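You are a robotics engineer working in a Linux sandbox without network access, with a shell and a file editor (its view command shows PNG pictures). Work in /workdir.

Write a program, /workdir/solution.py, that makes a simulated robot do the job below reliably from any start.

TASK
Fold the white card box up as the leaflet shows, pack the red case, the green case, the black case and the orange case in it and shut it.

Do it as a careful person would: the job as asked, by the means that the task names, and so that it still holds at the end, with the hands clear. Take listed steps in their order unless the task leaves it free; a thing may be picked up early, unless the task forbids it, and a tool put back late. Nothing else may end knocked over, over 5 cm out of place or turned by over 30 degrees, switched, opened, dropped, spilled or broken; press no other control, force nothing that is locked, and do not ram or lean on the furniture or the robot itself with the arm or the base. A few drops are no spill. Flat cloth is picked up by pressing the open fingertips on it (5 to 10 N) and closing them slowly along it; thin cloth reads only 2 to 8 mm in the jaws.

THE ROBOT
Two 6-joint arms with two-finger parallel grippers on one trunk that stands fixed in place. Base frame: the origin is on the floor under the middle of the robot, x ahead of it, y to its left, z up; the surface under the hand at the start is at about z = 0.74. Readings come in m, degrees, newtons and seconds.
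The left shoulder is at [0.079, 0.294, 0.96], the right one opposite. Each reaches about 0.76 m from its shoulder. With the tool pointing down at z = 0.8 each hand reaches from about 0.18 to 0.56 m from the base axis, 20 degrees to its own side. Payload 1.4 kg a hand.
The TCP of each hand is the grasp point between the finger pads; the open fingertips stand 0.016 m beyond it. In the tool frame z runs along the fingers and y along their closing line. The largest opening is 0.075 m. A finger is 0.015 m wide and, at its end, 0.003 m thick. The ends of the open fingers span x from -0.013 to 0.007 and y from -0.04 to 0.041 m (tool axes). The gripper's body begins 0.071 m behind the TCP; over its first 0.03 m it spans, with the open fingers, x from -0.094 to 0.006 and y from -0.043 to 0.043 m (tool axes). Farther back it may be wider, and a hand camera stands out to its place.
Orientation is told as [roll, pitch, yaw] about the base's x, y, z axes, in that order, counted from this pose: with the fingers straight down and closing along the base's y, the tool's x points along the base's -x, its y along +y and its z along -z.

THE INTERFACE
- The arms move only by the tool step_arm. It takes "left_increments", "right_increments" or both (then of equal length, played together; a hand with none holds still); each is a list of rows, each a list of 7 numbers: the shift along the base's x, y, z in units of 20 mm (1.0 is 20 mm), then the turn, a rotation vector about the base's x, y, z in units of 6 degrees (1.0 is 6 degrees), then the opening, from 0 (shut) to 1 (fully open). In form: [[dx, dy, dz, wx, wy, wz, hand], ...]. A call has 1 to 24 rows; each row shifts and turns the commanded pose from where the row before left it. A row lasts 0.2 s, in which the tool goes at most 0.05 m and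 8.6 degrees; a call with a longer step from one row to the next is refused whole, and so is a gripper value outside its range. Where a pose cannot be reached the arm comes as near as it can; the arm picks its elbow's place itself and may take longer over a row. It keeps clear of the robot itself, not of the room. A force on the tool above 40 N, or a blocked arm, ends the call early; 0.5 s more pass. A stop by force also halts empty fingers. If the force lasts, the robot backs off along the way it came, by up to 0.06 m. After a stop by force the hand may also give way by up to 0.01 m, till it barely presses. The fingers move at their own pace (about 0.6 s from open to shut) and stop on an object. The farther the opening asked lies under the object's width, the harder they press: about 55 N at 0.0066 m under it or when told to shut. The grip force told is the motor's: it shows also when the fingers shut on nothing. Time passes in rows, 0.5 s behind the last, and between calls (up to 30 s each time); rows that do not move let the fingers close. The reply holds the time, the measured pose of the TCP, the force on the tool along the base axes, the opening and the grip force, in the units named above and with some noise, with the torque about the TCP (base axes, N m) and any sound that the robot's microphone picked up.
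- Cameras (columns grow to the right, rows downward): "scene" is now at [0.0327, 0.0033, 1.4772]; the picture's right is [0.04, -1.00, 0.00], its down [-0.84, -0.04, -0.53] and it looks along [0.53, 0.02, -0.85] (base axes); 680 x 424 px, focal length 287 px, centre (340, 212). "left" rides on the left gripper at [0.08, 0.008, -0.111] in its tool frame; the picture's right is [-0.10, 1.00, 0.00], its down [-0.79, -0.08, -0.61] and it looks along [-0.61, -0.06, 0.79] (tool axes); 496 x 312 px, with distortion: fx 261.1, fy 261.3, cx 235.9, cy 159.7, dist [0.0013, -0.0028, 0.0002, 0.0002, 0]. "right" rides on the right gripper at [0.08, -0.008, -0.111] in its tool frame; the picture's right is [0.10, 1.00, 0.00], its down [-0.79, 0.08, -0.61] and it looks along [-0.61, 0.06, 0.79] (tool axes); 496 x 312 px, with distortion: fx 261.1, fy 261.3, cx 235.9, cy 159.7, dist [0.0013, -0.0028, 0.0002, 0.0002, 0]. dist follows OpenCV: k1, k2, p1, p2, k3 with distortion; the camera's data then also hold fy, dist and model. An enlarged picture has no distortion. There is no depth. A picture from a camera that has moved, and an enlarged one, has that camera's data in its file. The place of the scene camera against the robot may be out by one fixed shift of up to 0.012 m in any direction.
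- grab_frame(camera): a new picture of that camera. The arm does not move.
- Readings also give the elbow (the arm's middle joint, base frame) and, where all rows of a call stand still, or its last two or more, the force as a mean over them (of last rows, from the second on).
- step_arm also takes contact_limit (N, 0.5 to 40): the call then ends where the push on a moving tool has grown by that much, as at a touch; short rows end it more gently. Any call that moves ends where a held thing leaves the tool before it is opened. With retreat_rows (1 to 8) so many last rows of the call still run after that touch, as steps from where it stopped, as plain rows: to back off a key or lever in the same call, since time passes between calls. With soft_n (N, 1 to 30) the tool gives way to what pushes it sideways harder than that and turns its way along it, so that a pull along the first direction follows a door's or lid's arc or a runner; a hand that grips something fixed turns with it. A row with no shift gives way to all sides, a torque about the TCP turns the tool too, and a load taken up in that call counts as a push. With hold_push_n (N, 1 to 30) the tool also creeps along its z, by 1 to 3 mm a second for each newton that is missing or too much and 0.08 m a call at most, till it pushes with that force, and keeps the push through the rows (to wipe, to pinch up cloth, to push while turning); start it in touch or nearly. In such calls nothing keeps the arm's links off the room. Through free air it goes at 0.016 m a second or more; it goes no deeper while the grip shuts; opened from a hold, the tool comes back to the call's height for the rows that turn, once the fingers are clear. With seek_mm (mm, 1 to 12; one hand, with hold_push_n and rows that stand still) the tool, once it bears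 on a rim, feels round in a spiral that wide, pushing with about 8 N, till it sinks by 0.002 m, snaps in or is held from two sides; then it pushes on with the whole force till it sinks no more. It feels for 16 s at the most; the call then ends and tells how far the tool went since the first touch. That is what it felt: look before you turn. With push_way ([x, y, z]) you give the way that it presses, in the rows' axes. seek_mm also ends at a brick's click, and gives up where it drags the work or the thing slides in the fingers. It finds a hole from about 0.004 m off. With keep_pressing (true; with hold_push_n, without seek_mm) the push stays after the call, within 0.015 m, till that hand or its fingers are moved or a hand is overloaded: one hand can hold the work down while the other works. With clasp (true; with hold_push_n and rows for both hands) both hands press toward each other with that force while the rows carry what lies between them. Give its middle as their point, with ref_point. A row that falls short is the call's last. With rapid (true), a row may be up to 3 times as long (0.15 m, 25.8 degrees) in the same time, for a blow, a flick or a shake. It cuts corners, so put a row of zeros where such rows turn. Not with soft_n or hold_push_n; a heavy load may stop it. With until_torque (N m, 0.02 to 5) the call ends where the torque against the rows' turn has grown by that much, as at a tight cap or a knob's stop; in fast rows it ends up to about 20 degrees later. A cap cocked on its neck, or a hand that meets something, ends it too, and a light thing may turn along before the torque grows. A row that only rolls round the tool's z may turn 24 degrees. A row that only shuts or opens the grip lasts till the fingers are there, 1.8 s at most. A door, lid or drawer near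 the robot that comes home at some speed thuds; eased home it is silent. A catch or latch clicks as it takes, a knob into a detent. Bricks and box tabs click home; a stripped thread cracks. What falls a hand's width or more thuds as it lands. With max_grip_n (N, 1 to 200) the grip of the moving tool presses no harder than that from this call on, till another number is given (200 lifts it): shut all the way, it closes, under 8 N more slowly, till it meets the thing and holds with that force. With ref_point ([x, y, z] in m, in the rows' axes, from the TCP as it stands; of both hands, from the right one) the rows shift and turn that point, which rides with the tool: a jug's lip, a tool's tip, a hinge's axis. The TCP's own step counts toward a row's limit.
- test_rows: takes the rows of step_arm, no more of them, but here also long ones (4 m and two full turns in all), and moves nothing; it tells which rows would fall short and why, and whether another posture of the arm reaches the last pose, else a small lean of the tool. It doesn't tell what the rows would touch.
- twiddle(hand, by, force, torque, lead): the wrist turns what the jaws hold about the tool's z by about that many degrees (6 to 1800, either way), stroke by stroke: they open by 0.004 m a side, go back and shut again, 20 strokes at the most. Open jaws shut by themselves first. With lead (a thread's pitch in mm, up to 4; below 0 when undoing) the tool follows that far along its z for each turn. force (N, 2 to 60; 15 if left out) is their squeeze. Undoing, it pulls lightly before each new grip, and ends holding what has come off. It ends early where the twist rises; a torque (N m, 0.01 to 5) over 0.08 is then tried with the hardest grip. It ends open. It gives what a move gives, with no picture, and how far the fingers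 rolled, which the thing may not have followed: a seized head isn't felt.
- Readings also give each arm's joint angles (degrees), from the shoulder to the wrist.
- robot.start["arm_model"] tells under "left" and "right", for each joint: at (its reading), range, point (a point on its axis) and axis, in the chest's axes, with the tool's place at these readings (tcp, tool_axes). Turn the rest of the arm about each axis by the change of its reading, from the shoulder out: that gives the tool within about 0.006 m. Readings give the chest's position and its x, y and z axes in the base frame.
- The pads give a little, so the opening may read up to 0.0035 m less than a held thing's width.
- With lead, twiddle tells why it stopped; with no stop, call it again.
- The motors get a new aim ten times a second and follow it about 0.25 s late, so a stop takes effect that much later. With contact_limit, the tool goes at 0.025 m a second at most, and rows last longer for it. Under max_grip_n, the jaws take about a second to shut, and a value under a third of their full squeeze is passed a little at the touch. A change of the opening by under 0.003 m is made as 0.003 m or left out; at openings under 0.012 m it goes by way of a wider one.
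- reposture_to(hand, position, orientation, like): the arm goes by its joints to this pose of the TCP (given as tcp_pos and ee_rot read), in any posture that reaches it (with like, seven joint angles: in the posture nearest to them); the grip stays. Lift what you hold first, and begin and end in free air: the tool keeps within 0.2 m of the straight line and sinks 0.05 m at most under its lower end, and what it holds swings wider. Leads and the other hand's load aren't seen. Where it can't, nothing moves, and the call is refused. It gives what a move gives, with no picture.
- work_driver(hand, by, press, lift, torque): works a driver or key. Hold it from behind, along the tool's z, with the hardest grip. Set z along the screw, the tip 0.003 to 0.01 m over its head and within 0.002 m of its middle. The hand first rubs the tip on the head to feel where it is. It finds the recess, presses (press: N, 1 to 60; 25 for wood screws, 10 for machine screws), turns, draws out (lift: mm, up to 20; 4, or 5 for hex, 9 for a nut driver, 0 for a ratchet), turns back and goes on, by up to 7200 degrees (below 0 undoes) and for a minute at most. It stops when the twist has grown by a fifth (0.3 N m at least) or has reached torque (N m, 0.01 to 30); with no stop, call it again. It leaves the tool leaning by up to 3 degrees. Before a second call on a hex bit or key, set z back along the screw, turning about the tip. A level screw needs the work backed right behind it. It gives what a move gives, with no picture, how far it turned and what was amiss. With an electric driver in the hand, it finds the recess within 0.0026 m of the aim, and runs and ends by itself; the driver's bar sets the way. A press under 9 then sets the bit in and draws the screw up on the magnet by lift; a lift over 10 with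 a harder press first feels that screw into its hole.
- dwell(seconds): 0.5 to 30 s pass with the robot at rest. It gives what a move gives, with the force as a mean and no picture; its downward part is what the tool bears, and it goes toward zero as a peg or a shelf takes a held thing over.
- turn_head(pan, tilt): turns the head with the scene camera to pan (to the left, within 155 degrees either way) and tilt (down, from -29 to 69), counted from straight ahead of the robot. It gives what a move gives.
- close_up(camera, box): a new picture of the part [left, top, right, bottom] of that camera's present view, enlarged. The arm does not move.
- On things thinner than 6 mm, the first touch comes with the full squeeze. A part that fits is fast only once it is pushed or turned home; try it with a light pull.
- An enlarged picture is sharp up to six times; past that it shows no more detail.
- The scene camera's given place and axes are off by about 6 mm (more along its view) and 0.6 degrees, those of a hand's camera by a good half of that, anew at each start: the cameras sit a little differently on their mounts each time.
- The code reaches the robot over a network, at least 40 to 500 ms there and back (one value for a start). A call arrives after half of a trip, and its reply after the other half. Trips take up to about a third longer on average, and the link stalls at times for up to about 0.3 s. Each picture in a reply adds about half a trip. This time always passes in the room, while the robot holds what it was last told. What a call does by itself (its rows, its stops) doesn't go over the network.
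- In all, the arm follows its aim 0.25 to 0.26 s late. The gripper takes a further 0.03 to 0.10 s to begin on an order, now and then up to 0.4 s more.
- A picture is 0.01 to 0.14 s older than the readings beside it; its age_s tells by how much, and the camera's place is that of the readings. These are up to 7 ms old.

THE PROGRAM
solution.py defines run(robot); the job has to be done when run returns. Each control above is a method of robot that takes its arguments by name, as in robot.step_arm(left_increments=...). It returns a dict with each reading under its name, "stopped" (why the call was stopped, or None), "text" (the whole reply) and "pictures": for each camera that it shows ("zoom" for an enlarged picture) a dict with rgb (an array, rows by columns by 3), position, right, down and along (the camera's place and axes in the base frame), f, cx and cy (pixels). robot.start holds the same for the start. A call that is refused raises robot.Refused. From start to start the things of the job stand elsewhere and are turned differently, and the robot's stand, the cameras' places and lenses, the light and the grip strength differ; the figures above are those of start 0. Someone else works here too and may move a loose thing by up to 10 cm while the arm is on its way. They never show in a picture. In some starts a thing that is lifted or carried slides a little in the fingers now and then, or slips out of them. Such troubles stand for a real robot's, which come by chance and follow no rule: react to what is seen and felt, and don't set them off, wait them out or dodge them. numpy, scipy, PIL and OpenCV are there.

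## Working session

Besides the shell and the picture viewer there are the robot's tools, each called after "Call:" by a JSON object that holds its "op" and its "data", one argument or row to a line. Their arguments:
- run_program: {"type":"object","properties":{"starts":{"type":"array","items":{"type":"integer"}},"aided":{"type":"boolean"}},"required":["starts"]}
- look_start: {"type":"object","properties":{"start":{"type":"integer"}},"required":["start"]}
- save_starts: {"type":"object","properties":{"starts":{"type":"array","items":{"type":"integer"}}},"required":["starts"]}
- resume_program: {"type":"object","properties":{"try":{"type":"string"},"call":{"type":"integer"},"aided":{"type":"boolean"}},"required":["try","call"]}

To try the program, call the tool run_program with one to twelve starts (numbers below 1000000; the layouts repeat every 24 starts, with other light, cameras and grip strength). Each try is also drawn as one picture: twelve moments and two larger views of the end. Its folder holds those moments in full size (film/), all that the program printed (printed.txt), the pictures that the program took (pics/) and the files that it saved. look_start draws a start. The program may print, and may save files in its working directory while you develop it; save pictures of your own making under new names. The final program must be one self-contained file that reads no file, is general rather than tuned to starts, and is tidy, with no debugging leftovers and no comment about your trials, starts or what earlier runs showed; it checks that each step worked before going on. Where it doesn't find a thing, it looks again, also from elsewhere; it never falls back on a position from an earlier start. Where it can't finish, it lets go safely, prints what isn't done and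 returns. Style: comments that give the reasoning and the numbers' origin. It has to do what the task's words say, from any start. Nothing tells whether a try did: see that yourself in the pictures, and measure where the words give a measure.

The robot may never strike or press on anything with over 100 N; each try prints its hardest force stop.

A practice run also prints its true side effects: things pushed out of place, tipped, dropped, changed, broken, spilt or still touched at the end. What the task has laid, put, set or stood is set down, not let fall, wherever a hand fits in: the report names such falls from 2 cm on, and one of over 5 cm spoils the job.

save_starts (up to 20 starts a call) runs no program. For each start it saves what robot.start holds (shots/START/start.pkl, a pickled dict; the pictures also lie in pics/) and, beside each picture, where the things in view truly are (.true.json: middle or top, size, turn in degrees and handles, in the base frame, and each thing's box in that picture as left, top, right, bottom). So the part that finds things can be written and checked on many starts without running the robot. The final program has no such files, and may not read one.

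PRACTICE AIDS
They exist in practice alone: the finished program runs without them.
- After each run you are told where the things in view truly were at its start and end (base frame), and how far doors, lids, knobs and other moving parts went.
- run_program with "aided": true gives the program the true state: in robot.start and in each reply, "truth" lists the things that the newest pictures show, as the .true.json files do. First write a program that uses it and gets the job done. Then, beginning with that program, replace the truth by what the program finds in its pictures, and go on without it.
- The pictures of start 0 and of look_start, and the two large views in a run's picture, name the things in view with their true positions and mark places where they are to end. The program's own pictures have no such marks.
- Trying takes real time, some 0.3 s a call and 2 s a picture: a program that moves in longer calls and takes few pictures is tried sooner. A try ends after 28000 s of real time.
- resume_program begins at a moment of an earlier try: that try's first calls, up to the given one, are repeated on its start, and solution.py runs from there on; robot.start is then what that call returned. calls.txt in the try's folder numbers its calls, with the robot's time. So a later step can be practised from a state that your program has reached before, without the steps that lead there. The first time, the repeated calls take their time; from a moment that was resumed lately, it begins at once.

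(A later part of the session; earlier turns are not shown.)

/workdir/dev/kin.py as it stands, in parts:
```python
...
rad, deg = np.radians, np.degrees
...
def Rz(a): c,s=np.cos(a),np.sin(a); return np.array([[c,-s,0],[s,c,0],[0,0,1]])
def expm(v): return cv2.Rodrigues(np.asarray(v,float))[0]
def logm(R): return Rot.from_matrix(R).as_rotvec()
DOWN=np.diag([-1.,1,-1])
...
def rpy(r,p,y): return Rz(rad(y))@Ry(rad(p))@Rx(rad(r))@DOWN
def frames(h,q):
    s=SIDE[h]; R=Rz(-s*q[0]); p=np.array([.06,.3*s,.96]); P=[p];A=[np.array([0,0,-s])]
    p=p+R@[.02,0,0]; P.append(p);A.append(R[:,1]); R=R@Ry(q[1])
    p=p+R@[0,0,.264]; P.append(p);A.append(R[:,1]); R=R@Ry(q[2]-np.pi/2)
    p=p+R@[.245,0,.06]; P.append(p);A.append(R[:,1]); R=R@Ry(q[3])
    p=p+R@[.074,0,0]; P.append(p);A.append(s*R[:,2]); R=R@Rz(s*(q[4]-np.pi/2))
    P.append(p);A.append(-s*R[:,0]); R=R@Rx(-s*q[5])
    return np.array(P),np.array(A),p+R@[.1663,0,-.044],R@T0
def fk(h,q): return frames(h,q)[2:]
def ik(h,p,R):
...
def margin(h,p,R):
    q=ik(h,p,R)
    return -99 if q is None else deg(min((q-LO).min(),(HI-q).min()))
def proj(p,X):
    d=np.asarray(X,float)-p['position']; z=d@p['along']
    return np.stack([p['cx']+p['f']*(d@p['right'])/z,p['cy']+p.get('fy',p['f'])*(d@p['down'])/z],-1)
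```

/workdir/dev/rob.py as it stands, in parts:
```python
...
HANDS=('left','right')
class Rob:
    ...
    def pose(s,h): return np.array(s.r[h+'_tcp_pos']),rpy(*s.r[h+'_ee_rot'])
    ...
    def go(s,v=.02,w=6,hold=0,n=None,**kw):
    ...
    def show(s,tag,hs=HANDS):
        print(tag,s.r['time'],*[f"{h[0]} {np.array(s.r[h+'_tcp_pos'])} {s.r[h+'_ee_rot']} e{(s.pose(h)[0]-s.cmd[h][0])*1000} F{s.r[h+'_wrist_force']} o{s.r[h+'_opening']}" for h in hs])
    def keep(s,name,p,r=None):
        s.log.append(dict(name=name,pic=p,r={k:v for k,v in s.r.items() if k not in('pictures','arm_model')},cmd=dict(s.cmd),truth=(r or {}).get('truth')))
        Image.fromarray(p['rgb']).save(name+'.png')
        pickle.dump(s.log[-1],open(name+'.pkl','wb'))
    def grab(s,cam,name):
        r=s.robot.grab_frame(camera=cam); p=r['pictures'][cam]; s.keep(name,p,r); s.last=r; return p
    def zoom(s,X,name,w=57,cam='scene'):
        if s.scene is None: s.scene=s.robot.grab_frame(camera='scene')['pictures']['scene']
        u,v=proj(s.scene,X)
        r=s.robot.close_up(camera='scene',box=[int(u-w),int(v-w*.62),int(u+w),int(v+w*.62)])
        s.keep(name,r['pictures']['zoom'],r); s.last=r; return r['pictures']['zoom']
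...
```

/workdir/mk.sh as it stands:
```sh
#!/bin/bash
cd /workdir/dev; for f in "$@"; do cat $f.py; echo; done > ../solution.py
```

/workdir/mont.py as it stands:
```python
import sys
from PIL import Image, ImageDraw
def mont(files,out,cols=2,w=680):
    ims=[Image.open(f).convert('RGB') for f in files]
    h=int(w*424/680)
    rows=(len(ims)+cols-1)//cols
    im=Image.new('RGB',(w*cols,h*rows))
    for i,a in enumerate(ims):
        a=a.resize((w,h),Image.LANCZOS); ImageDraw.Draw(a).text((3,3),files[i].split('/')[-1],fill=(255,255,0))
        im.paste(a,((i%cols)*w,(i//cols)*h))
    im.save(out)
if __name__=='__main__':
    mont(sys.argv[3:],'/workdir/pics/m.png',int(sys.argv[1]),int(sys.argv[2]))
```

View /workdir/pics/m.png

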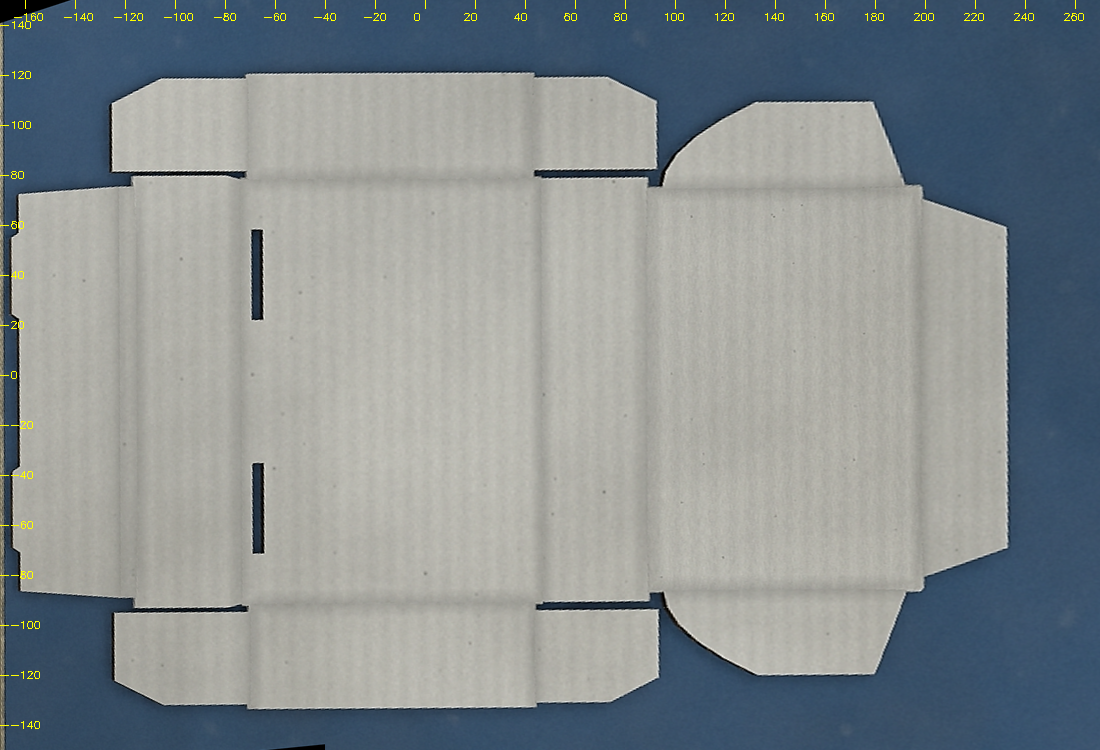

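```bash
cd /workdir/dev; cat > vis.py <<'EOF'
from scipy import ndimage as ndi
HALF=np.array([(-151.5,0),(-151.5,30.2),(-154.6,32),(-154.6,63),(-151.5,65.5),(-151.5,80.8),(-111.5,84),(-104.7,84),(-104.7,87),(-61.5,87),(-58.5,87),(-58.5,90),(-113,90),(-113,117.8),(-93.3,127.5),(-58.5,127.5),(-58.5,129.5),(58.5,129.5),(58.5,127.5),(89,127.5),(108.8,117.6),(108.8,90),(58.5,90),(58.5,86.5),(104.7,86.5),(104.7,82.5),(111.5,82.5),(112.3,88.7),(116.5,95.2),(125,103),(135.5,109.8),(149,116.6),(197,116.6),(210.3,82.5),(216.5,82.5),(216.5,77.3),(251.3,65),(251.3,0)])/1000
OUTLINE=np.vstack([HALF,(HALF*[1,-1])[-2:0:-1]])
def edge_samples(poly,step=.004,minlen=.008,trim=.003):
    P=[];N=[]
    area=np.sum(poly[:,0]*np.roll(poly[:,1],-1)-poly[:,1]*np.roll(poly[:,0],-1))
    for a,b in zip(poly,np.roll(poly,-1,0)):
        L=np.linalg.norm(b-a)
        if L<minlen: continue
        t=(b-a)/L; n=np.array([t[1],-t[0]])*np.sign(area)
        for s in np.linspace(trim,L-trim,max(1,int((L-2*trim)/step)+1)):
            P.append(a+t*s);N.append(n)
    return np.array(P),np.array(N)
def blank_edges():
    P,N=edge_samples(OUTLINE)
    slit=(abs(P[:,1])>.084)&(abs(P[:,1])<.092)&(abs(N[:,1])>.9)&(P[:,0]<.11)
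    P,N=P[~slit],N[~slit]
    return np.c_[P,0*P[:,0]],np.c_[N,0*N[:,0]]
def cam_of(p): return np.array(p['position'],float),np.array([p['right'],p['down'],p['along']]).T
def ortho(R): U,_,V=np.linalg.svd(R); return U@V
def pix(p,c,R,X):
    d=(X-c)@R; x=d[...,0]/d[...,2]; y=d[...,1]/d[...,2]
    if p.get('dist') is not None:
        k1,k2,p1,p2,k3=p['dist']; r=x*x+y*y; f=1+r*(k1+r*(k2+r*k3))
        x,y=x*f+2*p1*x*y+p2*(r+2*x*x),y*f+p1*(r+2*y*y)+2*p2*x*y
    return np.stack([p['cx']+p['f']*x,p['cy']+p.get('fy',p['f'])*y],-1)
def channels(rgb):
    f=cv2.GaussianBlur(rgb.astype(np.float32),(0,0),.7)
    return f
def find_edges(f,uv,n,reach):
    t=np.arange(-reach-3,reach+3.01,.5); S=uv[:,None]+n[:,None]*t[None,:,None]
    prof=cv2.remap(f,(S[...,0]-.5).astype(np.float32),(S[...,1]-.5).astype(np.float32),cv2.INTER_LINEAR,borderMode=cv2.BORDER_REPLICATE)
    r=prof[...,0]; g=np.zeros_like(r); g[:,2:-2]=r[:,:-4]-r[:,4:]
    out=np.roll(prof,-6,1); blue=(out[...,2]-out[...,0])/(out[...,2]+out[...,0]+10)
    g2=g*(blue>.1); g2[:,:6]=0; g2[:,-6:]=0
    k=np.clip(g2.argmax(1),1,len(t)-2); i=np.arange(len(k))
    a,b,c=g[i,k-1],g[i,k],g[i,k+1]; off=np.clip(.5*(a-c)/np.minimum(a-2*b+c,-1e-6),-1,1)
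    return t[k]+.5*off, g2[i,k]
def fit_cam(p,c,R,P,N,reaches=(30,15,8,4,3)):
    f=channels(p['rgb']); H,W=f.shape[:2]
    for reach in reaches:
        uv=pix(p,c,R,P); T=np.cross(N,[0,0,1.]); t=pix(p,c,R,P+T*.001)-uv; o=pix(p,c,R,P+N*.001)-uv
        n=np.c_[t[:,1],-t[:,0]]; n/=np.linalg.norm(n,axis=1)[:,None]; n*=np.sign((n*o).sum(1))[:,None]
        d,g=find_edges(f,uv,n,reach)
        ok=(((P-c)@R)[:,2]>.03)&(uv[:,0]>4)&(uv[:,0]<W-4)&(uv[:,1]>4)&(uv[:,1]<H-4)&(g>12)
        tg=uv[ok]+n[ok]*d[ok,None]; nn=n[ok]; PP=P[ok]
        def res(x): return np.r_[((pix(p,c+x[:3],expm(x[3:])@R,PP)-tg)*nn).sum(1),x[:3]/.02,x[3:]/.1]
        r=least_squares(res,np.zeros(6),loss='cauchy',f_scale=max(.4,reach/6),x_scale=.01)
        c=c+r.x[:3];R=expm(r.x[3:])@R
    e=r.fun[:-6]
    return c,R,e,tg,PP
EOF
cat > t_cal.py <<'EOF'
from kin import *
exec(open('vis.py').read())
import pickle
np.set_printoptions(precision=1,suppress=True,linewidth=200)
P,N=blank_edges(); P=P+[.4785,.107,.742]
out=[]
for h in ('left','right'):
  for k in range(14):
    d=pickle.load(open(f'../runs/005_start10/c_{h}{k}.pkl','rb')); p=d['pic']
    c0,R0=cam_of(p);R0=ortho(R0)
    c,R,e,tg,PP=fit_cam(p,c0,R0,P,N)
    tp=np.array(d['r'][h+'_tcp_pos']);tR=rpy(*d['r'][h+'_ee_rot']); q=rad(np.delete(d['r'][h+'_joint angles'],2))
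    D=R@R0.T; tp2=c+D@(tp-c0); tR2=D@tR
    q2=ik(h,tp2,tR2); q1=ik(h,tp,tR); qc=ik(h,*d['cmd'][h])
    print(h[0],k,(abs(e)<.7).sum(),len(e),round(np.median(abs(e)),2),'tcp',(tp2-tp)*1000,'rot tool',deg(logm(tR.T@tR2)),'dq',deg(q2-q1),'lag',deg(q1-qc))
    out.append((h,q1,q2,tp,tR,tp2,tR2,qc))
pickle.dump(out,open('cal10.pkl','wb'))
EOF
python3 t_cal.py
```

```text
l 0 86 86 0.06 tcp [-3.   2.7  2.4] rot tool [-1.7  1.5 -2.4] dq [ 0.5 -1.2  1.6 -0.9  2.1  3. ] lag [-0.5 -0.7  0.7 -0.5  0.4  0.3]
l 1 169 169 0.08 tcp [-3.8  2.1  1.2] rot tool [-1.8  1.1 -2.4] dq [ 0.7 -0.7  0.5  0.3  2.2  3. ] lag [ 0.   0.8 -0.3 -0.2  0.1 -0.2]
l 2 177 177 0.06 tcp [-3.9 -0.2  0.7] rot tool [-1.8  0.6 -2.3] dq [ 0.8 -0.4  0.7 -0.   1.9  3.2] lag [ 0.  -0.6  0.7 -0.5 -0.2 -0. ]
l 3 145 145 0.11 tcp [-4.3 -2.8  0.3] rot tool [-2.1  0.6 -2.2] dq [ 1.2 -0.3  0.3  0.2  2.3  3.3] lag [ 0.2 -0.1 -0.1  0.4  0.4 -0.3]
l 4 159 159 0.07 tcp [-4.1 -0.6 -0.9] rot tool [-1.7  0.5 -2.3] dq [ 0.8 -0.1  0.7 -0.2  1.9  3.2] lag [-0.2  1.  -0.8  0.7 -0.3  0.3]
l 5 84 84 0.1 tcp [ 0.8 -4.1  1.1] rot tool [-2.  -0.5 -2.2] dq [ 1.  -0.1 -0.4  0.1  2.   3.3] lag [ 0.2 -0.4 -0.3  0.3  0.4 -0.2]
l 6 89 89 0.12 tcp [ 2.9 -5.  -2.6] rot tool [-1.5 -1.7 -2.8] dq [ 0.9  0.8 -1.   0.   1.9  3.6] lag [-0.1 -0.5  0.5 -0.4 -0.3 -0.2]
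l 7 152 152 0.06 tcp [-3.6 -5.  -1. ] rot tool [-1.7 -0.2 -2.1] dq [1.2 0.3 0.  0.3 1.9 3.4] lag [ 0.1  1.  -0.6  0.8 -0.3  0.6]
l 8 155 155 0.09 tcp [-5.7  1.1  0.4] rot tool [-1.3  1.3 -2.1] dq [ 0.9 -0.8  1.1 -0.2  2.1  2.9] lag [ 0.3  1.  -0.6 -0.   0.4  0.6]
l 9 120 120 0.09 tcp [-0.5 -1.4 -0.2] rot tool [-2.2 -0.5 -2.5] dq [ 0.8  0.1 -0.3  0.4  2.4  3.3] lag [-0.1 -0.4  0.2 -0.1  0.3 -0. ]
l 10 184 184 0.08 tcp [-3.1 -0.3 -1. ] rot tool [-2.  -0.  -2.3] dq [0.9 0.1 0.3 0.1 2.2 3.3] lag [-0.4  1.1 -1.1  0.9 -0.4  0.6]
l 11 166 166 0.07 tcp [-0.6 -3.7  0.9] rot tool [-2.  -0.4 -2.1] dq [ 1.2  0.1 -0.5  0.6  2.2  3.3] lag [ 0.3  0.5  0.3 -0.2  0.4 -0.1]
l 12 158 158 0.06 tcp [-2.8 -4.3  1.3] rot tool [-1.8  0.1 -2.2] dq [ 1.2 -0.2 -0.2  0.7  2.2  3.2] lag [ 0.3 -0.5  0.3  0.5  0.4  0.5]
l 13 88 88 0.1 tcp [-4.3  1.6  0.6] rot tool [-1.9  1.  -2.4] dq [ 0.7 -0.8  1.  -0.2  2.3  3.1] lag [-0.  -0.5 -0.  -0.5  0.3  0.9]
r 0 126 127 0.11 tcp [ 1.9 -6.7 -4.7] rot tool [0.6 1.1 2.7] dq [-0.9  0.6  0.   0.8 -0.3  1.7] lag [-0.1 -1.3  1.2 -0.6  0.5 -0.1]
r 1 207 212 0.09 tcp [  2.4 -10.4  -8.5] rot tool [-0.9  1.6  1.9] dq [-1.4  0.4  0.8  0.2 -1.1  1.1] lag [-0.2  1.1 -0.8  0.2 -0.2  0.2]
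r 2 155 157 0.08 tcp [-0.3 -7.9 -5.7] rot tool [-0.4  1.4  2.4] dq [-1.   0.6  0.2  0.8 -0.6  1.2] lag [ 0.  -0.6 -0.2  0.1 -0.  -0.3]
r 3 186 186 0.08 tcp [ 1.7 -8.6 -7.2] rot tool [-0.4  1.6  2. ] dq [-1.1 -2.1  5.7 -2.2 -1.   1.3] lag [-0.1  0.7 -2.2  0.8 -0.1 -0.3]
r 4 116 116 0.11 tcp [ 0.3 -8.9 -5.7] rot tool [-0.2  1.6  2.6] dq [-1.   0.6  0.3  0.9 -0.5  1.3] lag [ 0.1  1.1 -1.2  0.6  0.3  0.5]
r 5 175 175 0.08 tcp [-0.3 -7.1 -7.3] rot tool [-0.7  1.3  2.6] dq [-1.   0.8  0.2  0.7 -0.9  1.2] lag [ 0.3  1.4 -0.6  0.2  0.4  0.8]
r 6 106 107 0.07 tcp [  2.  -10.   -7.8] rot tool [-0.5  1.4  2.3] dq [-1.3  0.4  0.8  0.2 -0.9  1.1] lag [ 0.  -0.  -2.3  1.5 -0.5 -0.2]
r 7 218 221 0.08 tcp [ 2.  -9.2 -6. ] rot tool [-0.5  1.6  2.1] dq [-1.3 -0.   1.3 -0.1 -0.8  1.2] lag [-0.3  1.1 -1.7  0.5 -0.6 -0.5]
r 8 141 142 0.07 tcp [-0.3 -5.  -7. ] rot tool [0.3 1.4 2.3] dq [-0.7  0.9 -0.4  0.9 -0.8  1.5] lag [ 0.3  0.3 -2.   1.2  0.3 -0.2]
r 9 127 129 0.1 tcp [  2.7 -10.1  -8.1] rot tool [-0.9  1.5  2.4] dq [-1.4  0.5  0.8  0.3 -0.9  1.3] lag [-0.1  1.6 -1.8  0.8 -0.5  0.1]
r 10 127 128 0.07 tcp [  3.7 -10.1  -9. ] rot tool [-0.3  1.6  2.3] dq [-1.3  0.   1.6 -0.2 -0.8  1.3] lag [-0.3  0.5 -1.9  1.1  0.1 -0.2]
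r 11 165 165 0.08 tcp [ 1.  -7.5 -5.7] rot tool [-0.4  1.2  2.9] dq [-1.1  1.2 -0.9  1.3 -0.8  1.3] lag [ 0.2  0.2 -1.6  0.6  0.6 -0.3]
r 12 103 103 0.12 tcp [ 1.8 -9.5 -4.8] rot tool [-0.9  0.7  3.1] dq [-1.3  0.9 -0.2  1.  -0.3  1.2] lag [-0.4  1.3 -1.5  0.5 -0.2  0.3]
r 13 183 184 0.06 tcp [ 3.5 -9.4 -8.5] rot tool [-0.2  1.7  1.8] dq [-1.2 -1.9  5.4 -2.2 -0.9  1.2] lag [-0.4 -0.3 -0.4 -0.5 -0.4 -0.5]
```

```bash
cd /workdir/dev; cat > t_cal2.py <<'EOF'
from kin import *
import pickle
np.set_printoptions(precision=2,suppress=True,linewidth=200)
D=pickle.load(open('cal10.pkl','rb'))
def grav(h,q):
    P,A,t,R=frames(h,q)
    C=[(1,(P[1]+P[2])/2,1.47),(2,(P[2]+P[3])/2,.98),(3,(P[3]+P[4])/2,.46),(4,P[4],.35),(5,P[5]+R[:,2]*.07,.7)]
    return np.array([sum(A[j]@np.cross(c-P[j],[0,0,-9.81*m]) for k,c,m in C if k>=j) for j in range(6)])
for mode in (0,1,2,3):
  def model(x,h,q,qc):
    o=x[:24].reshape(2,12)[int(h=='right')]
    dq=o[:6].copy()
    if mode&1: dq+=grav(h,q)*x[27:33]
    if mode&2: dq+=np.tanh((q-qc)/.002)*x[33:39]
    p,R=fk(h,q+dq)
    return p+R@o[6:9],R@expm(o[9:12])
  def res(x,full=False):
    r=[]
    for h,q1,q2,tp,tR,tp2,tR2,qc in D:
        p,R=model(x,h,q1,qc)
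        B=Rz(x[26]); c=np.array([.4785,.107,0])
        r.append(np.r_[(p-(B@(tp2-c)+c+[x[24],x[25],0]))*1000,deg(logm(R@(B@tR2).T))*3])
    if full: return np.array(r)
    pr=np.r_[[.03]*6,[.003]*3,[.006]*3]
    return np.r_[np.ravel(r)/.5,x[:24]/np.r_[pr,pr],x[24:26]/.0005,x[26]/.005,x[27:]/.01]
  r=least_squares(res,np.zeros(39),x_scale=.01); x=r.x
  e=res(x,True); print(mode,e[:14].std(0),e[14:].std(0),abs(e).max(0))
  for o in x[:24].reshape(2,12): print('  ',deg(o[:6]),o[6:9]*1000,deg(o[9:]))
  print('  ',x[24:26]*1000,deg(x[26]),deg(x[27:33]),deg(x[33:]))
for h,q1,q2,tp,tR,tp2,tR2,qc in D[::3]: print(grav(h,q1),deg(q1-qc))
EOF
python3 t_cal2.py
```

```text
0 [0.78 1.   0.48 0.42 0.84 0.52] [0.73 0.55 0.46 0.49 0.38 0.39] [1.37 1.67 0.92 1.03 1.87 0.88]
   [ 0.47 -0.07  0.92 -0.91  1.92  2.64] [ 1.71 -5.21 -4.11] [-0.13  0.16 -0.05]
   [-0.94  0.44  0.1   0.78 -0.53  1.52] [3.93 0.59 1.56] [-0.16  0.19  0.05]
   [-2.83 -0.43] -0.07401663681487654 [0. 0. 0. 0. 0. 0.] [0. 0. 0. 0. 0. 0.]
1 [0.52 1.03 0.51 0.3  0.39 0.52] [0.62 0.62 0.44 0.57 0.23 0.42] [1.55 1.65 1.   1.34 0.95 0.86]
   [ 0.48  0.02  0.38 -0.41  1.87  2.6 ] [ 1.87 -5.07 -2.16] [-0.17  0.03 -0.05]
   [-0.98  0.45 -0.05  0.74 -0.46  1.52] [3.81 0.83 2.82] [-0.23  0.14  0.05]
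   [-2.47 -0.64] -0.12075355295398478 [-0.   -0.01  0.01  0.76  0.64  0.  ] [0. 0. 0. 0. 0. 0.]
2 [0.61 0.76 0.49 0.4  0.75 0.28] [0.63 0.49 0.51 0.53 0.33 0.34] [1.95 1.25 0.93 1.03 1.64 0.67]
   [ 0.45  0.1   0.77 -0.87  1.95  2.63] [ 1.31 -4.85 -4.59] [-0.09  0.09 -0.06]
   [-0.98  0.73 -0.05  0.69 -0.57  1.46] [ 3.06  0.55 -0.24] [-0.12  0.08  0.05]
   [-2.02 -0.35] -0.0873445853322473 [ 0.  0.  0. -0. -0.  0.] [ 0.15  0.03 -0.02  0.03  0.04 -0.03]
3 [0.47 0.7  0.52 0.29 0.41 0.27] [0.66 0.52 0.45 0.54 0.21 0.27] [1.98 1.12 0.9  1.13 1.07 0.52]
   [ 0.45  0.33  0.32 -0.44  1.88  2.57] [ 1.49 -4.73 -2.99] [-0.17 -0.03 -0.06]
   [-1.02  0.87 -0.08  0.72 -0.49  1.47] [2.72 0.87 0.95] [-0.22 -0.01  0.05]
   [-1.71 -0.58] -0.13179040960284447 [ 0.   -0.02 -0.    0.68  0.97  0.  ] [ 0.14  0.01 -0.02 -0.02 -0.01 -0.01]
[ 0.   10.65  4.5  -0.21  0.11 -0.  ] [-0.48 -0.75  0.71 -0.46  0.41  0.34]
[ 0.   10.14  5.07  0.28  0.09 -0.  ] [ 0.21 -0.13 -0.14  0.37  0.38 -0.33]
[ 0.   10.23  4.09 -0.44 -0.11 -0.  ] [-0.13 -0.5   0.46 -0.43 -0.31 -0.22]
[ 0.    9.82  4.82  0.16  0.06 -0.  ] [-0.14 -0.44  0.18 -0.14  0.34 -0.04]
[ 0.    9.31  5.12  0.51  0.11 -0.  ] [ 0.27 -0.45  0.28  0.54  0.43  0.53]
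[ 0.   11.02  5.17  0.47 -0.15  0.  ] [-0.18  1.13 -0.81  0.24 -0.25  0.22]
[ 0.   11.26  4.99  0.36  0.08  0.  ] [ 0.13  1.08 -1.2   0.64  0.28  0.52]
[ 0.   11.11  5.08  0.15 -0.14  0.  ] [-0.27  1.06 -1.72  0.5  -0.57 -0.48]
[ 0.   12.61  5.48  0.54 -0.06 -0.  ] [-0.33  0.51 -1.87  1.12  0.13 -0.25]
[ 0.   12.89  5.18  0.36 -0.17  0.  ] [-0.35 -0.28 -0.43 -0.47 -0.44 -0.53]
```

```bash
cd /workdir/dev; cat > t_kp.py <<'EOF'
from kin import *
import pickle
np.set_printoptions(precision=2,suppress=True,linewidth=200)
for h in ('left','right'):
  L=[];T=[]
  for k in range(14):
    d=pickle.load(open(f'../runs/005_start10/c_{h}{k}.pkl','rb')); r=d['r']
    q=rad(np.delete(r[h+'_joint angles'],2)); qc=ik(h,*d['cmd'][h]); P,A,t,R=frames(h,q)
    J=np.c_[np.cross(A,t-P),A]
    tau=J@np.r_[r[h+'_wrist_force'],r[h+'_torque']]
    L.append(ik(h,np.array(r[h+'_tcp_pos']),rpy(*r[h+'_ee_rot']))-qc);T.append(tau)
  L=np.array(L);T=np.array(T)
  for j in range(6):
    a=np.polyfit(L[:,j],T[:,j],1); print(h,j,a,np.corrcoef(L[:,j],T[:,j])[0,1].round(2),deg(np.sort(L[:,j])))
EOF
python3 t_kp.py
```

```text
left 0 [1.14 0.05] 0.03 [-0.48 -0.36 -0.2  -0.14 -0.13 -0.01  0.01  0.04  0.06  0.16  0.21  0.26  0.27  0.28]
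left 1 [-9.72  0.18] -0.42 [-0.75 -0.56 -0.5  -0.49 -0.45 -0.44 -0.42 -0.13  0.51  0.79  0.95  0.96  1.    1.06]
left 2 [44.54  0.35] 0.8 [-1.09 -0.85 -0.64 -0.64 -0.27 -0.27 -0.14 -0.03  0.18  0.28  0.3   0.46  0.7   0.71]
left 3 [-21.14   0.21] -0.47 [-0.5  -0.48 -0.46 -0.43 -0.25 -0.18 -0.14 -0.04  0.29  0.37  0.54  0.67  0.77  0.92]
left 4 [-0.4  -0.01] -0.03 [-0.42 -0.31 -0.29 -0.28 -0.21  0.06  0.34  0.35  0.37  0.38  0.41  0.42  0.43  0.43]
left 5 [ 1.81 -0.01] 0.19 [-0.33 -0.22 -0.16 -0.16 -0.12 -0.04 -0.    0.32  0.34  0.53  0.57  0.62  0.62  0.86]
right 0 [10.1   0.02] 0.19 [-0.38 -0.35 -0.33 -0.27 -0.18 -0.14 -0.13 -0.06  0.02  0.03  0.13  0.22  0.28  0.34]
right 1 [ 5.31 -0.  ] 0.2 [-1.32 -0.59 -0.28 -0.03  0.19  0.35  0.51  0.69  1.06  1.08  1.13  1.28  1.41  1.59]
right 2 [-1.79 -0.03] -0.05 [-2.28 -2.22 -2.04 -1.87 -1.82 -1.72 -1.62 -1.45 -1.2  -0.81 -0.59 -0.43 -0.22  1.17]
right 3 [2.37 0.01] 0.04 [-0.57 -0.47  0.11  0.24  0.24  0.5   0.52  0.56  0.64  0.75  0.79  1.12  1.24  1.45]
right 4 [0.29 0.  ] 0.03 [-0.57 -0.5  -0.49 -0.44 -0.25 -0.22 -0.08 -0.03  0.13  0.28  0.32  0.41  0.47  0.63]
right 5 [ 3.13 -0.  ] 0.52 [-0.53 -0.48 -0.32 -0.28 -0.26 -0.25 -0.24 -0.17 -0.07  0.14  0.22  0.29  0.52  0.76]
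```

```bash
cd /workdir/dev; cat > e2.py <<'EOF'
def run(robot):
    s=Rob(robot)
    np.set_printoptions(precision=2)
    P={'left':[.36,.2,.86],'right':[.36,-.2,.86]}
    s.go(**{h:(P[h],DOWN,0) for h in HANDS})
    q0={h:ik(h,np.array(P[h]),DOWN) for h in HANDS}
    def rd(h): return ik(h,*s.pose(h))
    def to(d,n,hold=0):
        s.go(**{h:fk(h,q0[h]+rad(d)*np.array([1,1,-1,1,1,1])) for h in HANDS},n=n,hold=hold)
        print(round(d,2),n,s.r['time'],*[deg(rd(h)-q0[h])*np.array([1,1,-1,1,1,1])-d for h in HANDS])
    to(-5,5);to(0,5);to(0,1)
    for d in (.3,.6,.9,.6,.3,0,-.3,-.6,-.9,-1.2,-1.5,-1.8,-2.1,-2.4): to(d,1)
    to(-2.4,10)
    to(5,2);to(0,2);to(5,20);to(0,20)
    s.go(left=([.33,.24,.76],DOWN),right=([.41,-.03,.76],DOWN))
    for z in np.arange(.757,.71,-.005):
        s.go(left=([.33,.24,z],DOWN),right=([.41,-.03,z],DOWN),hold=2)
        print(round(z,3),*[(str(s.pose(h)[0]*1000),s.r[h+'_wrist_force'],str(deg(rd(h)-ik(h,*s.cmd[h])))) for h in HANDS])
    s.zoom([.41,-.03,.76],'p')
    s.go(left=([.33,.24,.8],DOWN),right=([.41,-.03,.8],DOWN))
    s.show('up')
EOF
cd ..; ./mk.sh kin rob e2
```

```text
(no output)
```

Call:
{"op": "run_program", "data": {
  "starts": [11],
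  "aided": true
}}

```text
start 11: the program ran to its end; ended at 50 s after 36 calls; force stops 0; side effects: none; picture: runs/006_start11/film.png
truly, at the start (base frame, m): white card box middle [0.408, -0.022, 0.741], turned -95.0 degrees; red case middle [0.374, 0.252, 0.749], turned 41.0 degrees; white card box inside top [0.41, -0.022, 0.743], turned -95.0 degrees; green case middle [0.328, 0.166, 0.749], turned -9.0 degrees; black case middle [0.371, -0.205, 0.749], turned 134.0 degrees; orange case middle [0.516, -0.233, 0.749], turned -113.0 degrees; white card box left front ear middle [0.332, 0.093, 0.741], turned to -0.0 degrees (shut 90.0, open 0.0); white card box left side middle [0.417, 0.086, 0.741], turned to 0.0 degrees (shut 90.0, open 0.0); white card box wall top middle [0.3, -0.013, 0.741], turned to -0.0 degrees (shut 90.0, open 0.0); white card box right front ear middle [0.315, -0.123, 0.741], turned to -0.0 degrees (shut 90.0, open 0.0); white card box front wall middle [0.325, -0.015, 0.741], turned to -0.0 degrees (shut 90.0, open 0.0); white card box inner wall middle [0.276, -0.011, 0.741], turned to 0.0 degrees (shut 90.0, open 0.0); white card box right side middle [0.4, -0.13, 0.741], turned to 0.0 degrees (shut 90.0, open 0.0); white card box left back ear middle [0.499, 0.079, 0.741], turned to 0.0 degrees (shut 90.0, open 0.0); slim brass core middle [0.34, -0.33, 0.751], turned -90.0 degrees; white card box back wall middle [0.491, -0.028, 0.741], turned to -0.0 degrees (shut 90.0, open 0.0)
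truly, at the end (base frame, m): white card box middle [0.408, -0.022, 0.742], turned -95.0 degrees; red case middle [0.374, 0.252, 0.749], turned 41.0 degrees; white card box inside top [0.41, -0.022, 0.743], turned -95.0 degrees; green case middle [0.328, 0.166, 0.749], turned -9.0 degrees; black case middle [0.371, -0.205, 0.749], turned 134.0 degrees; orange case middle [0.516, -0.233, 0.749], turned -113.0 degrees; white card box back wall middle [0.491, -0.028, 0.742], turned to 0.0 degrees (shut 90.0, open 0.0); white card box front wall middle [0.325, -0.015, 0.742], turned to -0.0 degrees (shut 90.0, open 0.0); white card box right side middle [0.4, -0.13, 0.742], turned to 0.0 degrees (shut 90.0, open 0.0); white card box wall top middle [0.3, -0.013, 0.742], turned to -0.0 degrees (shut 90.0, open 0.0); white card box left side middle [0.417, 0.086, 0.742], turned to 0.0 degrees (shut 90.0, open 0.0); white card box right back ear middle [0.482, -0.136, 0.742], turned to 0.0 degrees (shut 90.0, open 0.0); white card box right front ear middle [0.315, -0.123, 0.742], turned to -0.0 degrees (shut 90.0, open 0.0); white card box inner wall middle [0.276, -0.011, 0.741], turned to -0.0 degrees (shut 90.0, open 0.0); white card box left back ear middle [0.499, 0.079, 0.742], turned to 0.0 degrees (shut 90.0, open 0.0); white card box left front ear middle [0.332, 0.093, 0.742], turned to -0.0 degrees (shut 90.0, open 0.0)
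truly, parts that move: white card box left front ear turns from 90 (shut) to 0 (open) degrees: -0 at the start, -0 to -0 on the way, -0 at the end; white card box left side turns from 90 (shut) to 0 (open) degrees: 0 at the start, 0 to 0 on the way, 0 at the end; white card box wall top turns from 90 (shut) to 0 (open) degrees: -0 at the start, -0 to -0 on the way, -0 at the end; white card box right front ear turns from 90 (shut) to 0 (open) degrees: -0 at the start, -0 to -0 on the way, -0 at the end; white card box front wall turns from 90 (shut) to 0 (open) degrees: -0 at the start, -0 to -0 on the way, -0 at the end; white card box inner wall turns from 90 (shut) to 0 (open) degrees: 0 at the start, 0 to 0 on the way, -0 at the end; white card box right side turns from 90 (shut) to 0 (open) degrees: 0 at the start, 0 to 0 on the way, 0 at the end; white card box left back ear turns from 90 (shut) to 0 (open) degrees: 0 at the start, 0 to 0 on the way, 0 at the end
0.21 0.13] [0.15 0.7  0.22 0.09 0.27 0.56]
-2.1 1 17.8 [0.22 0.61 0.11 0.11 0.32 0.43] [0.27 1.04 0.6  0.44 0.56 0.58]
-2.4 1 18.7 [0.27 0.89 0.39 0.41 0.61 0.48] [0.19 0.93 0.56 0.27 0.26 0.09]
-2.4 10 21.4 [0.27 0.89 0.39 0.41 0.61 0.48] [0.19 0.93 0.56 0.27 0.26 0.09]
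5 2 22.4 [-0.38 -0.34 -0.17  0.02 -0.43 -0.24] [-0.27 -0.51 -0.39 -0.21 -0.35 -0.32]
0 2 23.5 [0.2  0.61 0.32 0.23 0.37 0.  ] [ 0.32  0.44  0.09 -0.17  0.58  0.22]
5 20 28.2 [-0.56 -0.4  -0.07 -0.18 -0.7  -0.62] [-0.2  -0.5  -0.2  -0.3  -0.14 -0.44]
0 20 32.8 [0.21 1.05 0.89 0.77 0.35 0.01] [0.11 0.92 0.68 0.36 0.24 0.41]
0.757 ('[332.5 239.4 759.4]', [-0.7, 0.3, 1.2], '[ 0.26 -0.12 -0.65  0.66  0.43  0.16]') ('[411.9 -30.4 761.9]', [-1.3, -1.4, 1.2], '[-0.2  -0.63 -0.02  0.23 -0.08 -0.2 ]')
0.752 ('[333.3 240.  755.5]', [1.3, -0.8, 4.4], '[ 0.13 -0.3  -0.75  0.83  0.45  0.04]') ('[411.5 -30.9 760. ]', [-0.6, -0.2, 1.1], '[-0.21 -0.97 -0.1   0.79 -0.05 -0.21]')
0.747 ('[333.3 239.8 755.2]', [-0.7, -1.0, 5.5], '[ 0.17 -1.13 -0.89  1.79  0.45  0.07]') ('[411.5 -30.8 759.7]', [-1.2, -0.7, 2.7], '[-0.2  -1.47 -0.27  1.47 -0.05 -0.2 ]')
0.742 ('[333.3 239.8 755. ]', [-0.2, 0.1, 9.8], '[ 0.11 -1.93 -1.08  2.87  0.33  0.01]') ('[411.5 -30.8 759.5]', [-1.0, -1.5, 6.3], '[-0.2  -2.01 -0.4   2.13 -0.05 -0.2 ]')
0.737 ('[333.4 239.9 754.7]', [-1.8, 0.4, 14.3], '[ 0.12 -2.61 -1.43  4.11  0.39  0.02]') ('[411.5 -30.7 759.4]', [-1.7, -2.1, 7.5], '[-0.19 -2.56 -0.52  2.81 -0.05 -0.19]')
0.732 ('[333.3 239.7 754.4]', [-1.1, 0.9, 18.8], '[ 0.16 -3.49 -1.47  5.03  0.39  0.06]') ('[411.5 -30.6 759.2]', [-2.2, -1.9, 9.9], '[-0.18 -3.11 -0.62  3.46 -0.05 -0.18]')
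0.727 ('[333.5 239.8 754.2]', [-0.9, 0.4, 22.1], '[ 0.1  -4.06 -2.    6.53  0.32 -0.  ]') ('[411.5 -30.6 759. ]', [-2.0, -3.2, 11.4], '[-0.19 -3.7  -0.64  4.07 -0.05 -0.09]')
0.722 ('[333.4 239.9 754. ]', [1.2, 1.0, 28.0], '[ 0.02 -4.78 -2.29  7.81  0.17 -0.18]') ('[411.8 -30.2 758.7]', [-2.5, -3.1, 14.2], '[-0.18 -4.07 -1.07  4.94 -0.11 -0.18]')
0.717 ('[333.3 239.7 753.7]', [-1.3, 1.0, 30.7], '[ 0.05 -5.69 -2.27  8.7   0.17 -0.15]') ('[411.8 -30.2 758.5]', [-0.8, -2.5, 14.0], '[-0.24 -4.39 -1.56  6.   -0.28 -0.24]')
0.712 ('[331.8 240.1 751.3]', [-2.4, 1.3, 34.9], '[-0.07 -6.04 -2.39  9.74 -0.04 -0.27]') ('[411.8 -30.1 758.3]', [-1.4, -3.6, 15.5], '[-0.23 -4.99 -1.55  6.6  -0.28 -0.23]')
up 50.4 l [0.33 0.24 0.8 ] [0.1, 0.9, -0.2] e[-3.6  0.8 -4.9] F[0.3, 0.1, -1.3] o0.0 r [ 0.41 -0.03  0.79] [-0.3, 1.0, 0.0] e[-2.3 -2.6 -7.3] F[0.5, 0.1, 0.2] o0.0
```

```bash
cd /workdir; head -22 $(ls -d runs/* | tail -1)/printed.txt
```

```text
-5 5 4.0 [ 0.14  0.49  0.02  0.03  0.28 -0.04] [0.11 0.68 0.39 0.39 0.37 0.43]
0 5 5.6 [-0.45 -0.63 -0.61 -0.36 -0.62 -0.54] [-0.16 -0.53 -0.51 -0.1  -0.07  0.04]
0 1 6.5 [-0.45 -0.61 -0.58 -0.35 -0.62 -0.55] [-0.15 -0.54 -0.49 -0.08 -0.07 -0.05]
0.3 1 7.3 [-0.34 -0.4  -0.27 -0.1  -0.42 -0.44] [-0.33 -0.49 -0.35 -0.06 -0.33 -0.33]
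0.6 1 8.2 [-0.24 -0.7  -0.75 -0.51 -0.12 -0.24] [-0.2  -0.44 -0.47 -0.29 -0.49 -0.3 ]
0.9 1 9.0 [-0.36 -0.52 -0.62 -0.47 -0.54 -0.36] [-0.16 -0.3  -0.17 -0.06 -0.28 -0.36]
0.6 1 9.9 [-0.12 -0.28 -0.18  0.02 -0.24 -0.12] [ 0.01 -0.08  0.02 -0.   -0.02  0.01]
0.3 1 10.8 [0.13 0.05 0.13 0.21 0.09 0.23] [0.24 0.26 0.37 0.39 0.25 0.34]
0 1 11.8 [0.23 0.27 0.26 0.24 0.14 0.23] [0.41 0.49 0.23 0.08 0.42 0.51]
-0.3 1 12.7 [0.23 0.58 0.25 0.12 0.46 0.33] [0.33 0.73 0.35 0.19 0.53 0.53]
-0.6 1 13.5 [0.21 0.71 0.37 0.2  0.41 0.31] [0.12 0.87 0.52 0.45 0.23 0.42]
-0.9 1 14.4 [0.15 0.92 0.41 0.22 0.32 0.35] [0.28 0.71 0.21 0.07 0.47 0.18]
-1.2 1 15.2 [0.17 1.14 0.69 0.45 0.14 0.27] [0.1  1.12 0.77 0.57 0.14 0.2 ]
-1.5 1 16.1 [0.16 0.7  0.47 0.42 0.28 0.27] [0.26 0.83 0.42 0.39 0.45 0.47]
-1.8 1 16.9 [0.03 0.82 0.37 0.31 0.21 0.13] [0.15 0.7  0.22 0.09 0.27 0.56]
-2.1 1 17.8 [0.22 0.61 0.11 0.11 0.32 0.43] [0.27 1.04 0.6  0.44 0.56 0.58]
-2.4 1 18.7 [0.27 0.89 0.39 0.41 0.61 0.48] [0.19 0.93 0.56 0.27 0.26 0.09]
-2.4 10 21.4 [0.27 0.89 0.39 0.41 0.61 0.48] [0.19 0.93 0.56 0.27 0.26 0.09]
5 2 22.4 [-0.38 -0.34 -0.17  0.02 -0.43 -0.24] [-0.27 -0.51 -0.39 -0.21 -0.35 -0.32]
0 2 23.5 [0.2  0.61 0.32 0.23 0.37 0.  ] [ 0.32  0.44  0.09 -0.17  0.58  0.22]
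5 20 28.2 [-0.56 -0.4  -0.07 -0.18 -0.7  -0.62] [-0.2  -0.5  -0.2  -0.3  -0.14 -0.44]
0 20 32.8 [0.21 1.05 0.89 0.77 0.35 0.01] [0.11 0.92 0.68 0.36 0.24 0.41]
```

```bash
cd /workdir/dev; cat > e3.py <<'EOF'
def run(robot):
    s=Rob(robot)
    s.go(right=([.3,-.4,.95],DOWN))
    p=np.array([.37,-.02,.88]); d=p-s.scene['position']; d/=np.linalg.norm(d)
    z=np.array([0,-1.,0]); z-=d*(z@d); z/=np.linalg.norm(z)
    s.go(left=([.38,.1,.95],DOWN))
    for nm,R in (('x',np.c_[-d,np.cross(z,-d),z]),('y',np.c_[np.cross(d,z),d,z]),('y2',np.c_[np.cross(-d,z),-d,z])):
        print(nm,margin('left',p,R))
        if margin('left',p,R)<1: continue
        for g in (0,1):
            s.go(left=(p,R,g),hold=4); s.show(nm,['left']); s.zoom(p-z*.04,f'g{nm}{g}',50)
    s.go(left=([.40,-.02,.85],DOWN,1),hold=4)
    r=robot.close_up(camera='left',box=[140,100,340,225]); s.keep('h1',r['pictures']['zoom']); print({k:v for k,v in r['pictures']['zoom'].items() if k!='rgb'},r['pictures']['zoom']['rgb'].shape)
    r=robot.close_up(camera='left',box=[0,0,496,312]); s.keep('h2',r['pictures']['zoom']); print({k:v for k,v in r['pictures']['zoom'].items() if k!='rgb'},r['pictures']['zoom']['rgb'].shape)
    s.go(left=(None,None,0),hold=4)
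    r=robot.close_up(camera='left',box=[190,100,290,163]); s.keep('h3',r['pictures']['zoom'])
    s.grab('left','h4')
EOF
cd ..; ./mk.sh kin rob e3
```

```text
(no output)
```

Call:
{"op": "run_program", "data": {
  "starts": [11],
  "aided": true
}}

```text
start 11: the program ran to its end; ended at 11 s after 8 calls; force stops 0; side effects: none; picture: runs/007_start11/film.png
truly, at the start (base frame, m): white card box middle [0.408, -0.022, 0.741], turned -95.0 degrees; red case middle [0.374, 0.252, 0.749], turned 41.0 degrees; white card box inside top [0.41, -0.022, 0.743], turned -95.0 degrees; green case middle [0.328, 0.166, 0.749], turned -9.0 degrees; black case middle [0.371, -0.205, 0.749], turned 134.0 degrees; orange case middle [0.516, -0.233, 0.749], turned -113.0 degrees; white card box left front ear middle [0.332, 0.093, 0.741], turned to -0.0 degrees (shut 90.0, open 0.0); white card box left side middle [0.417, 0.086, 0.741], turned to 0.0 degrees (shut 90.0, open 0.0); white card box wall top middle [0.3, -0.013, 0.741], turned to -0.0 degrees (shut 90.0, open 0.0); white card box right front ear middle [0.315, -0.123, 0.741], turned to -0.0 degrees (shut 90.0, open 0.0); white card box front wall middle [0.325, -0.015, 0.741], turned to -0.0 degrees (shut 90.0, open 0.0); white card box inner wall middle [0.276, -0.011, 0.741], turned to 0.0 degrees (shut 90.0, open 0.0); white card box right side middle [0.4, -0.13, 0.741], turned to 0.0 degrees (shut 90.0, open 0.0); white card box left back ear middle [0.499, 0.079, 0.741], turned to 0.0 degrees (shut 90.0, open 0.0); slim brass core middle [0.34, -0.33, 0.751], turned -90.0 degrees; white card box back wall middle [0.491, -0.028, 0.741], turned to -0.0 degrees (shut 90.0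, open 0.0)
truly, at the end (base frame, m): white card box middle [0.408, -0.022, 0.741], turned -95.0 degrees; white card box inside top [0.41, -0.022, 0.743], turned -95.0 degrees; green case middle [0.328, 0.166, 0.749], turned -9.0 degrees; black case middle [0.371, -0.205, 0.749], turned 134.0 degrees; orange case middle [0.516, -0.233, 0.749], turned -113.0 degrees; white card box front wall middle [0.325, -0.015, 0.741], turned to -0.0 degrees (shut 90.0, open 0.0); white card box back wall middle [0.491, -0.028, 0.741], turned to -0.0 degrees (shut 90.0, open 0.0); white card box wall top middle [0.3, -0.013, 0.741], turned to -0.0 degrees (shut 90.0, open 0.0); white card box left side middle [0.417, 0.086, 0.741], turned to 0.0 degrees (shut 90.0, open 0.0); white card box right side middle [0.4, -0.13, 0.741], turned to 0.0 degrees (shut 90.0, open 0.0); white card box inner wall middle [0.276, -0.011, 0.741], turned to 0.0 degrees (shut 90.0, open 0.0); white card box left front ear middle [0.332, 0.093, 0.741], turned to -0.0 degrees (shut 90.0, open 0.0); white card box right front ear middle [0.315, -0.123, 0.741], turned to -0.0 degrees (shut 90.0, open 0.0); white card box left back ear middle [0.499, 0.079, 0.741], turned to 0.0 degrees (shut 90.0, open 0.0); white card box right back ear middle [0.482, -0.136, 0.741], turned to 0.0 degrees (shut 90.0, open 0.0); white card box lid middle [0.569, -0.034, 0.741], turned to -0.0 degrees (shut 90.0, open 0.0)
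truly, parts that move: white card box left front ear turns from 90 (shut) to 0 (open) degrees: -0 at the start, -0 to -0 on the way, -0 at the end; white card box left side turns from 90 (shut) to 0 (open) degrees: 0 at the start, 0 to 0 on the way, 0 at the end; white card box wall top turns from 90 (shut) to 0 (open) degrees: -0 at the start, -0 to -0 on the way, -0 at the end; white card box right front ear turns from 90 (shut) to 0 (open) degrees: -0 at the start, -0 to -0 on the way, -0 at the end; white card box front wall turns from 90 (shut) to 0 (open) degrees: -0 at the start, -0 to -0 on the way, -0 at the end; white card box inner wall turns from 90 (shut) to 0 (open) degrees: 0 at the start, 0 to 0 on the way, 0 at the end; white card box right side turns from 90 (shut) to 0 (open) degrees: 0 at the start, 0 to 0 on the way, 0 at the end; white card box left back ear turns from 90 (shut) to 0 (open) degrees: 0 at the start, 0 to 0 on the way, 0 at the end
x -38.12563776622859
y -1.5842993045300753
y2 -20.912735514076843
{'position': array([ 0.3191, -0.0097,  0.9652]), 'right': array([ 0.0993,  0.9951, -0.0097]), 'down': array([ 0.7846, -0.0723,  0.6158]), 'along': array([ 0.612 , -0.0687, -0.7879]), 'f': 647.5, 'cx': 237.7, 'cy': 148.8, 'age_s': 0.099} (312, 496, 3)
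{'position': array([ 0.3191, -0.0097,  0.9652]), 'right': array([ 0.0993,  0.9951, -0.0097]), 'down': array([ 0.7846, -0.0723,  0.6158]), 'along': array([ 0.612 , -0.0687, -0.7879]), 'f': 260.2, 'cx': 235.8, 'cy': 159.5, 'age_s': 0.068} (312, 496, 3)
```

```bash
cd /workdir; R=$(ls -d runs/* | tail -1); python3 mont.py 2 680 $R/g*0.png $R/gx1.png $R/h[123].png
```

```text
Traceback (most recent call last):
  File "/workdir/mont.py", line 13, in <module>
    mont(sys.argv[3:],'/workdir/pics/m.png',int(sys.argv[1]),int(sys.argv[2]))
    ~~~~^^^^^^^^^^^^^^^^^^^^^^^^^^^^^^^^^^^^^^^^^^^^^^^^^^^^^^^^^^^^^^^^^^^^^^
  File "/workdir/mont.py", line 4, in mont
    ims=[Image.open(f).convert('RGB') for f in files]
         ~~~~~~~~~~^^^
FileNotFoundError: [Errno 2] No such file or directory: 'runs/007_start11/g*0.png'
```

View /workdir/pics/m.png

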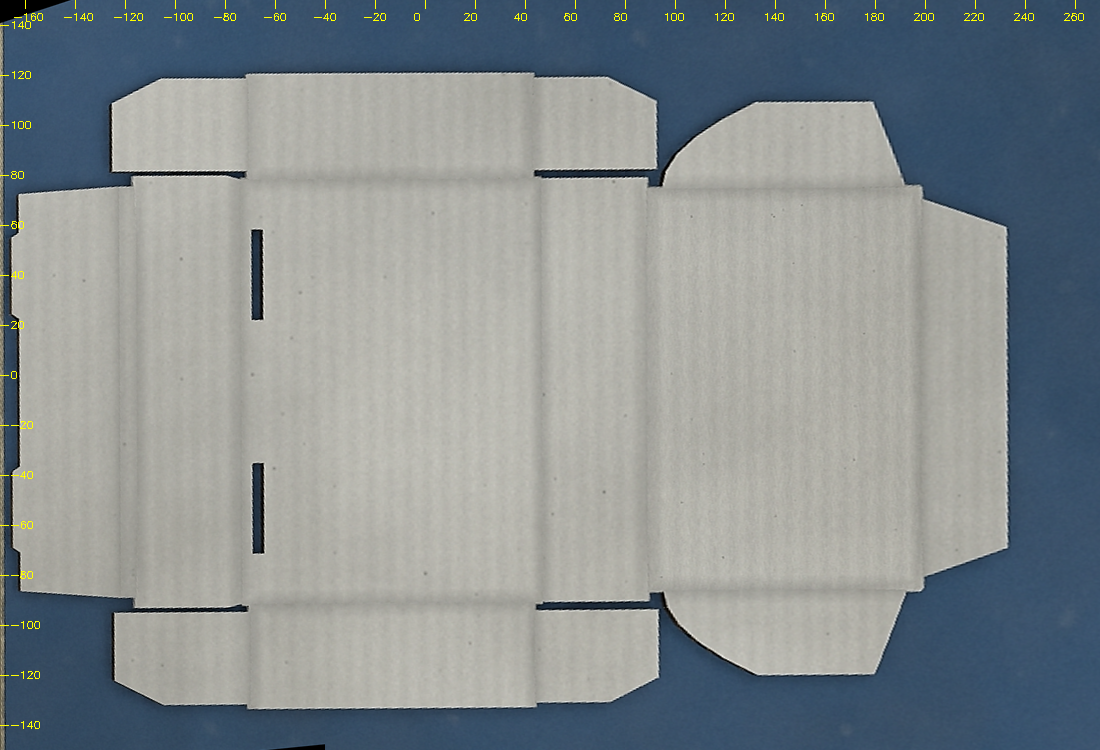

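```bash
cd /workdir/dev; cat > e3.py <<'EOF'
def run(robot):
    s=Rob(robot)
    s.go(right=([.3,-.45,.95],DOWN))
    rng=np.random.default_rng(0)
    for nm,ax,sg in (('x',0,-1),('y',1,1)):
        best=None
        for i in range(4000):
            p=np.array([rng.uniform(.3,.5),rng.uniform(-.15,.1),rng.uniform(.9,1.05)]); d=p-s.scene['position']; d/=np.linalg.norm(d)
            z=np.array([rng.uniform(0,1),-1.,rng.uniform(-.5,.5)]); z-=d*(z@d); z/=np.linalg.norm(z)
            R=np.c_[sg*d,np.cross(z,sg*d),z] if ax==0 else np.c_[np.cross(sg*d,z),sg*d,z]
            m=margin('left',p,R)
            if best is None or m>best[0]: best=(m,p,R)
        m,p,R=best; print(nm,m,p)
        if m<1: continue
        q0=ik('left',*s.cmd['left']);q1=ik('left',p,R)
        s.go(left=[fk('left',q0+(q1-q0)*t) for t in np.linspace(.1,1,10)])
        for g in (0,1):
            s.go(left=(p,R,g),hold=4); s.zoom(p-R[:,2]*.04,f'g{nm}{g}',57)
EOF
cd ..; ./mk.sh kin rob e3
```

```text
(no output)
```

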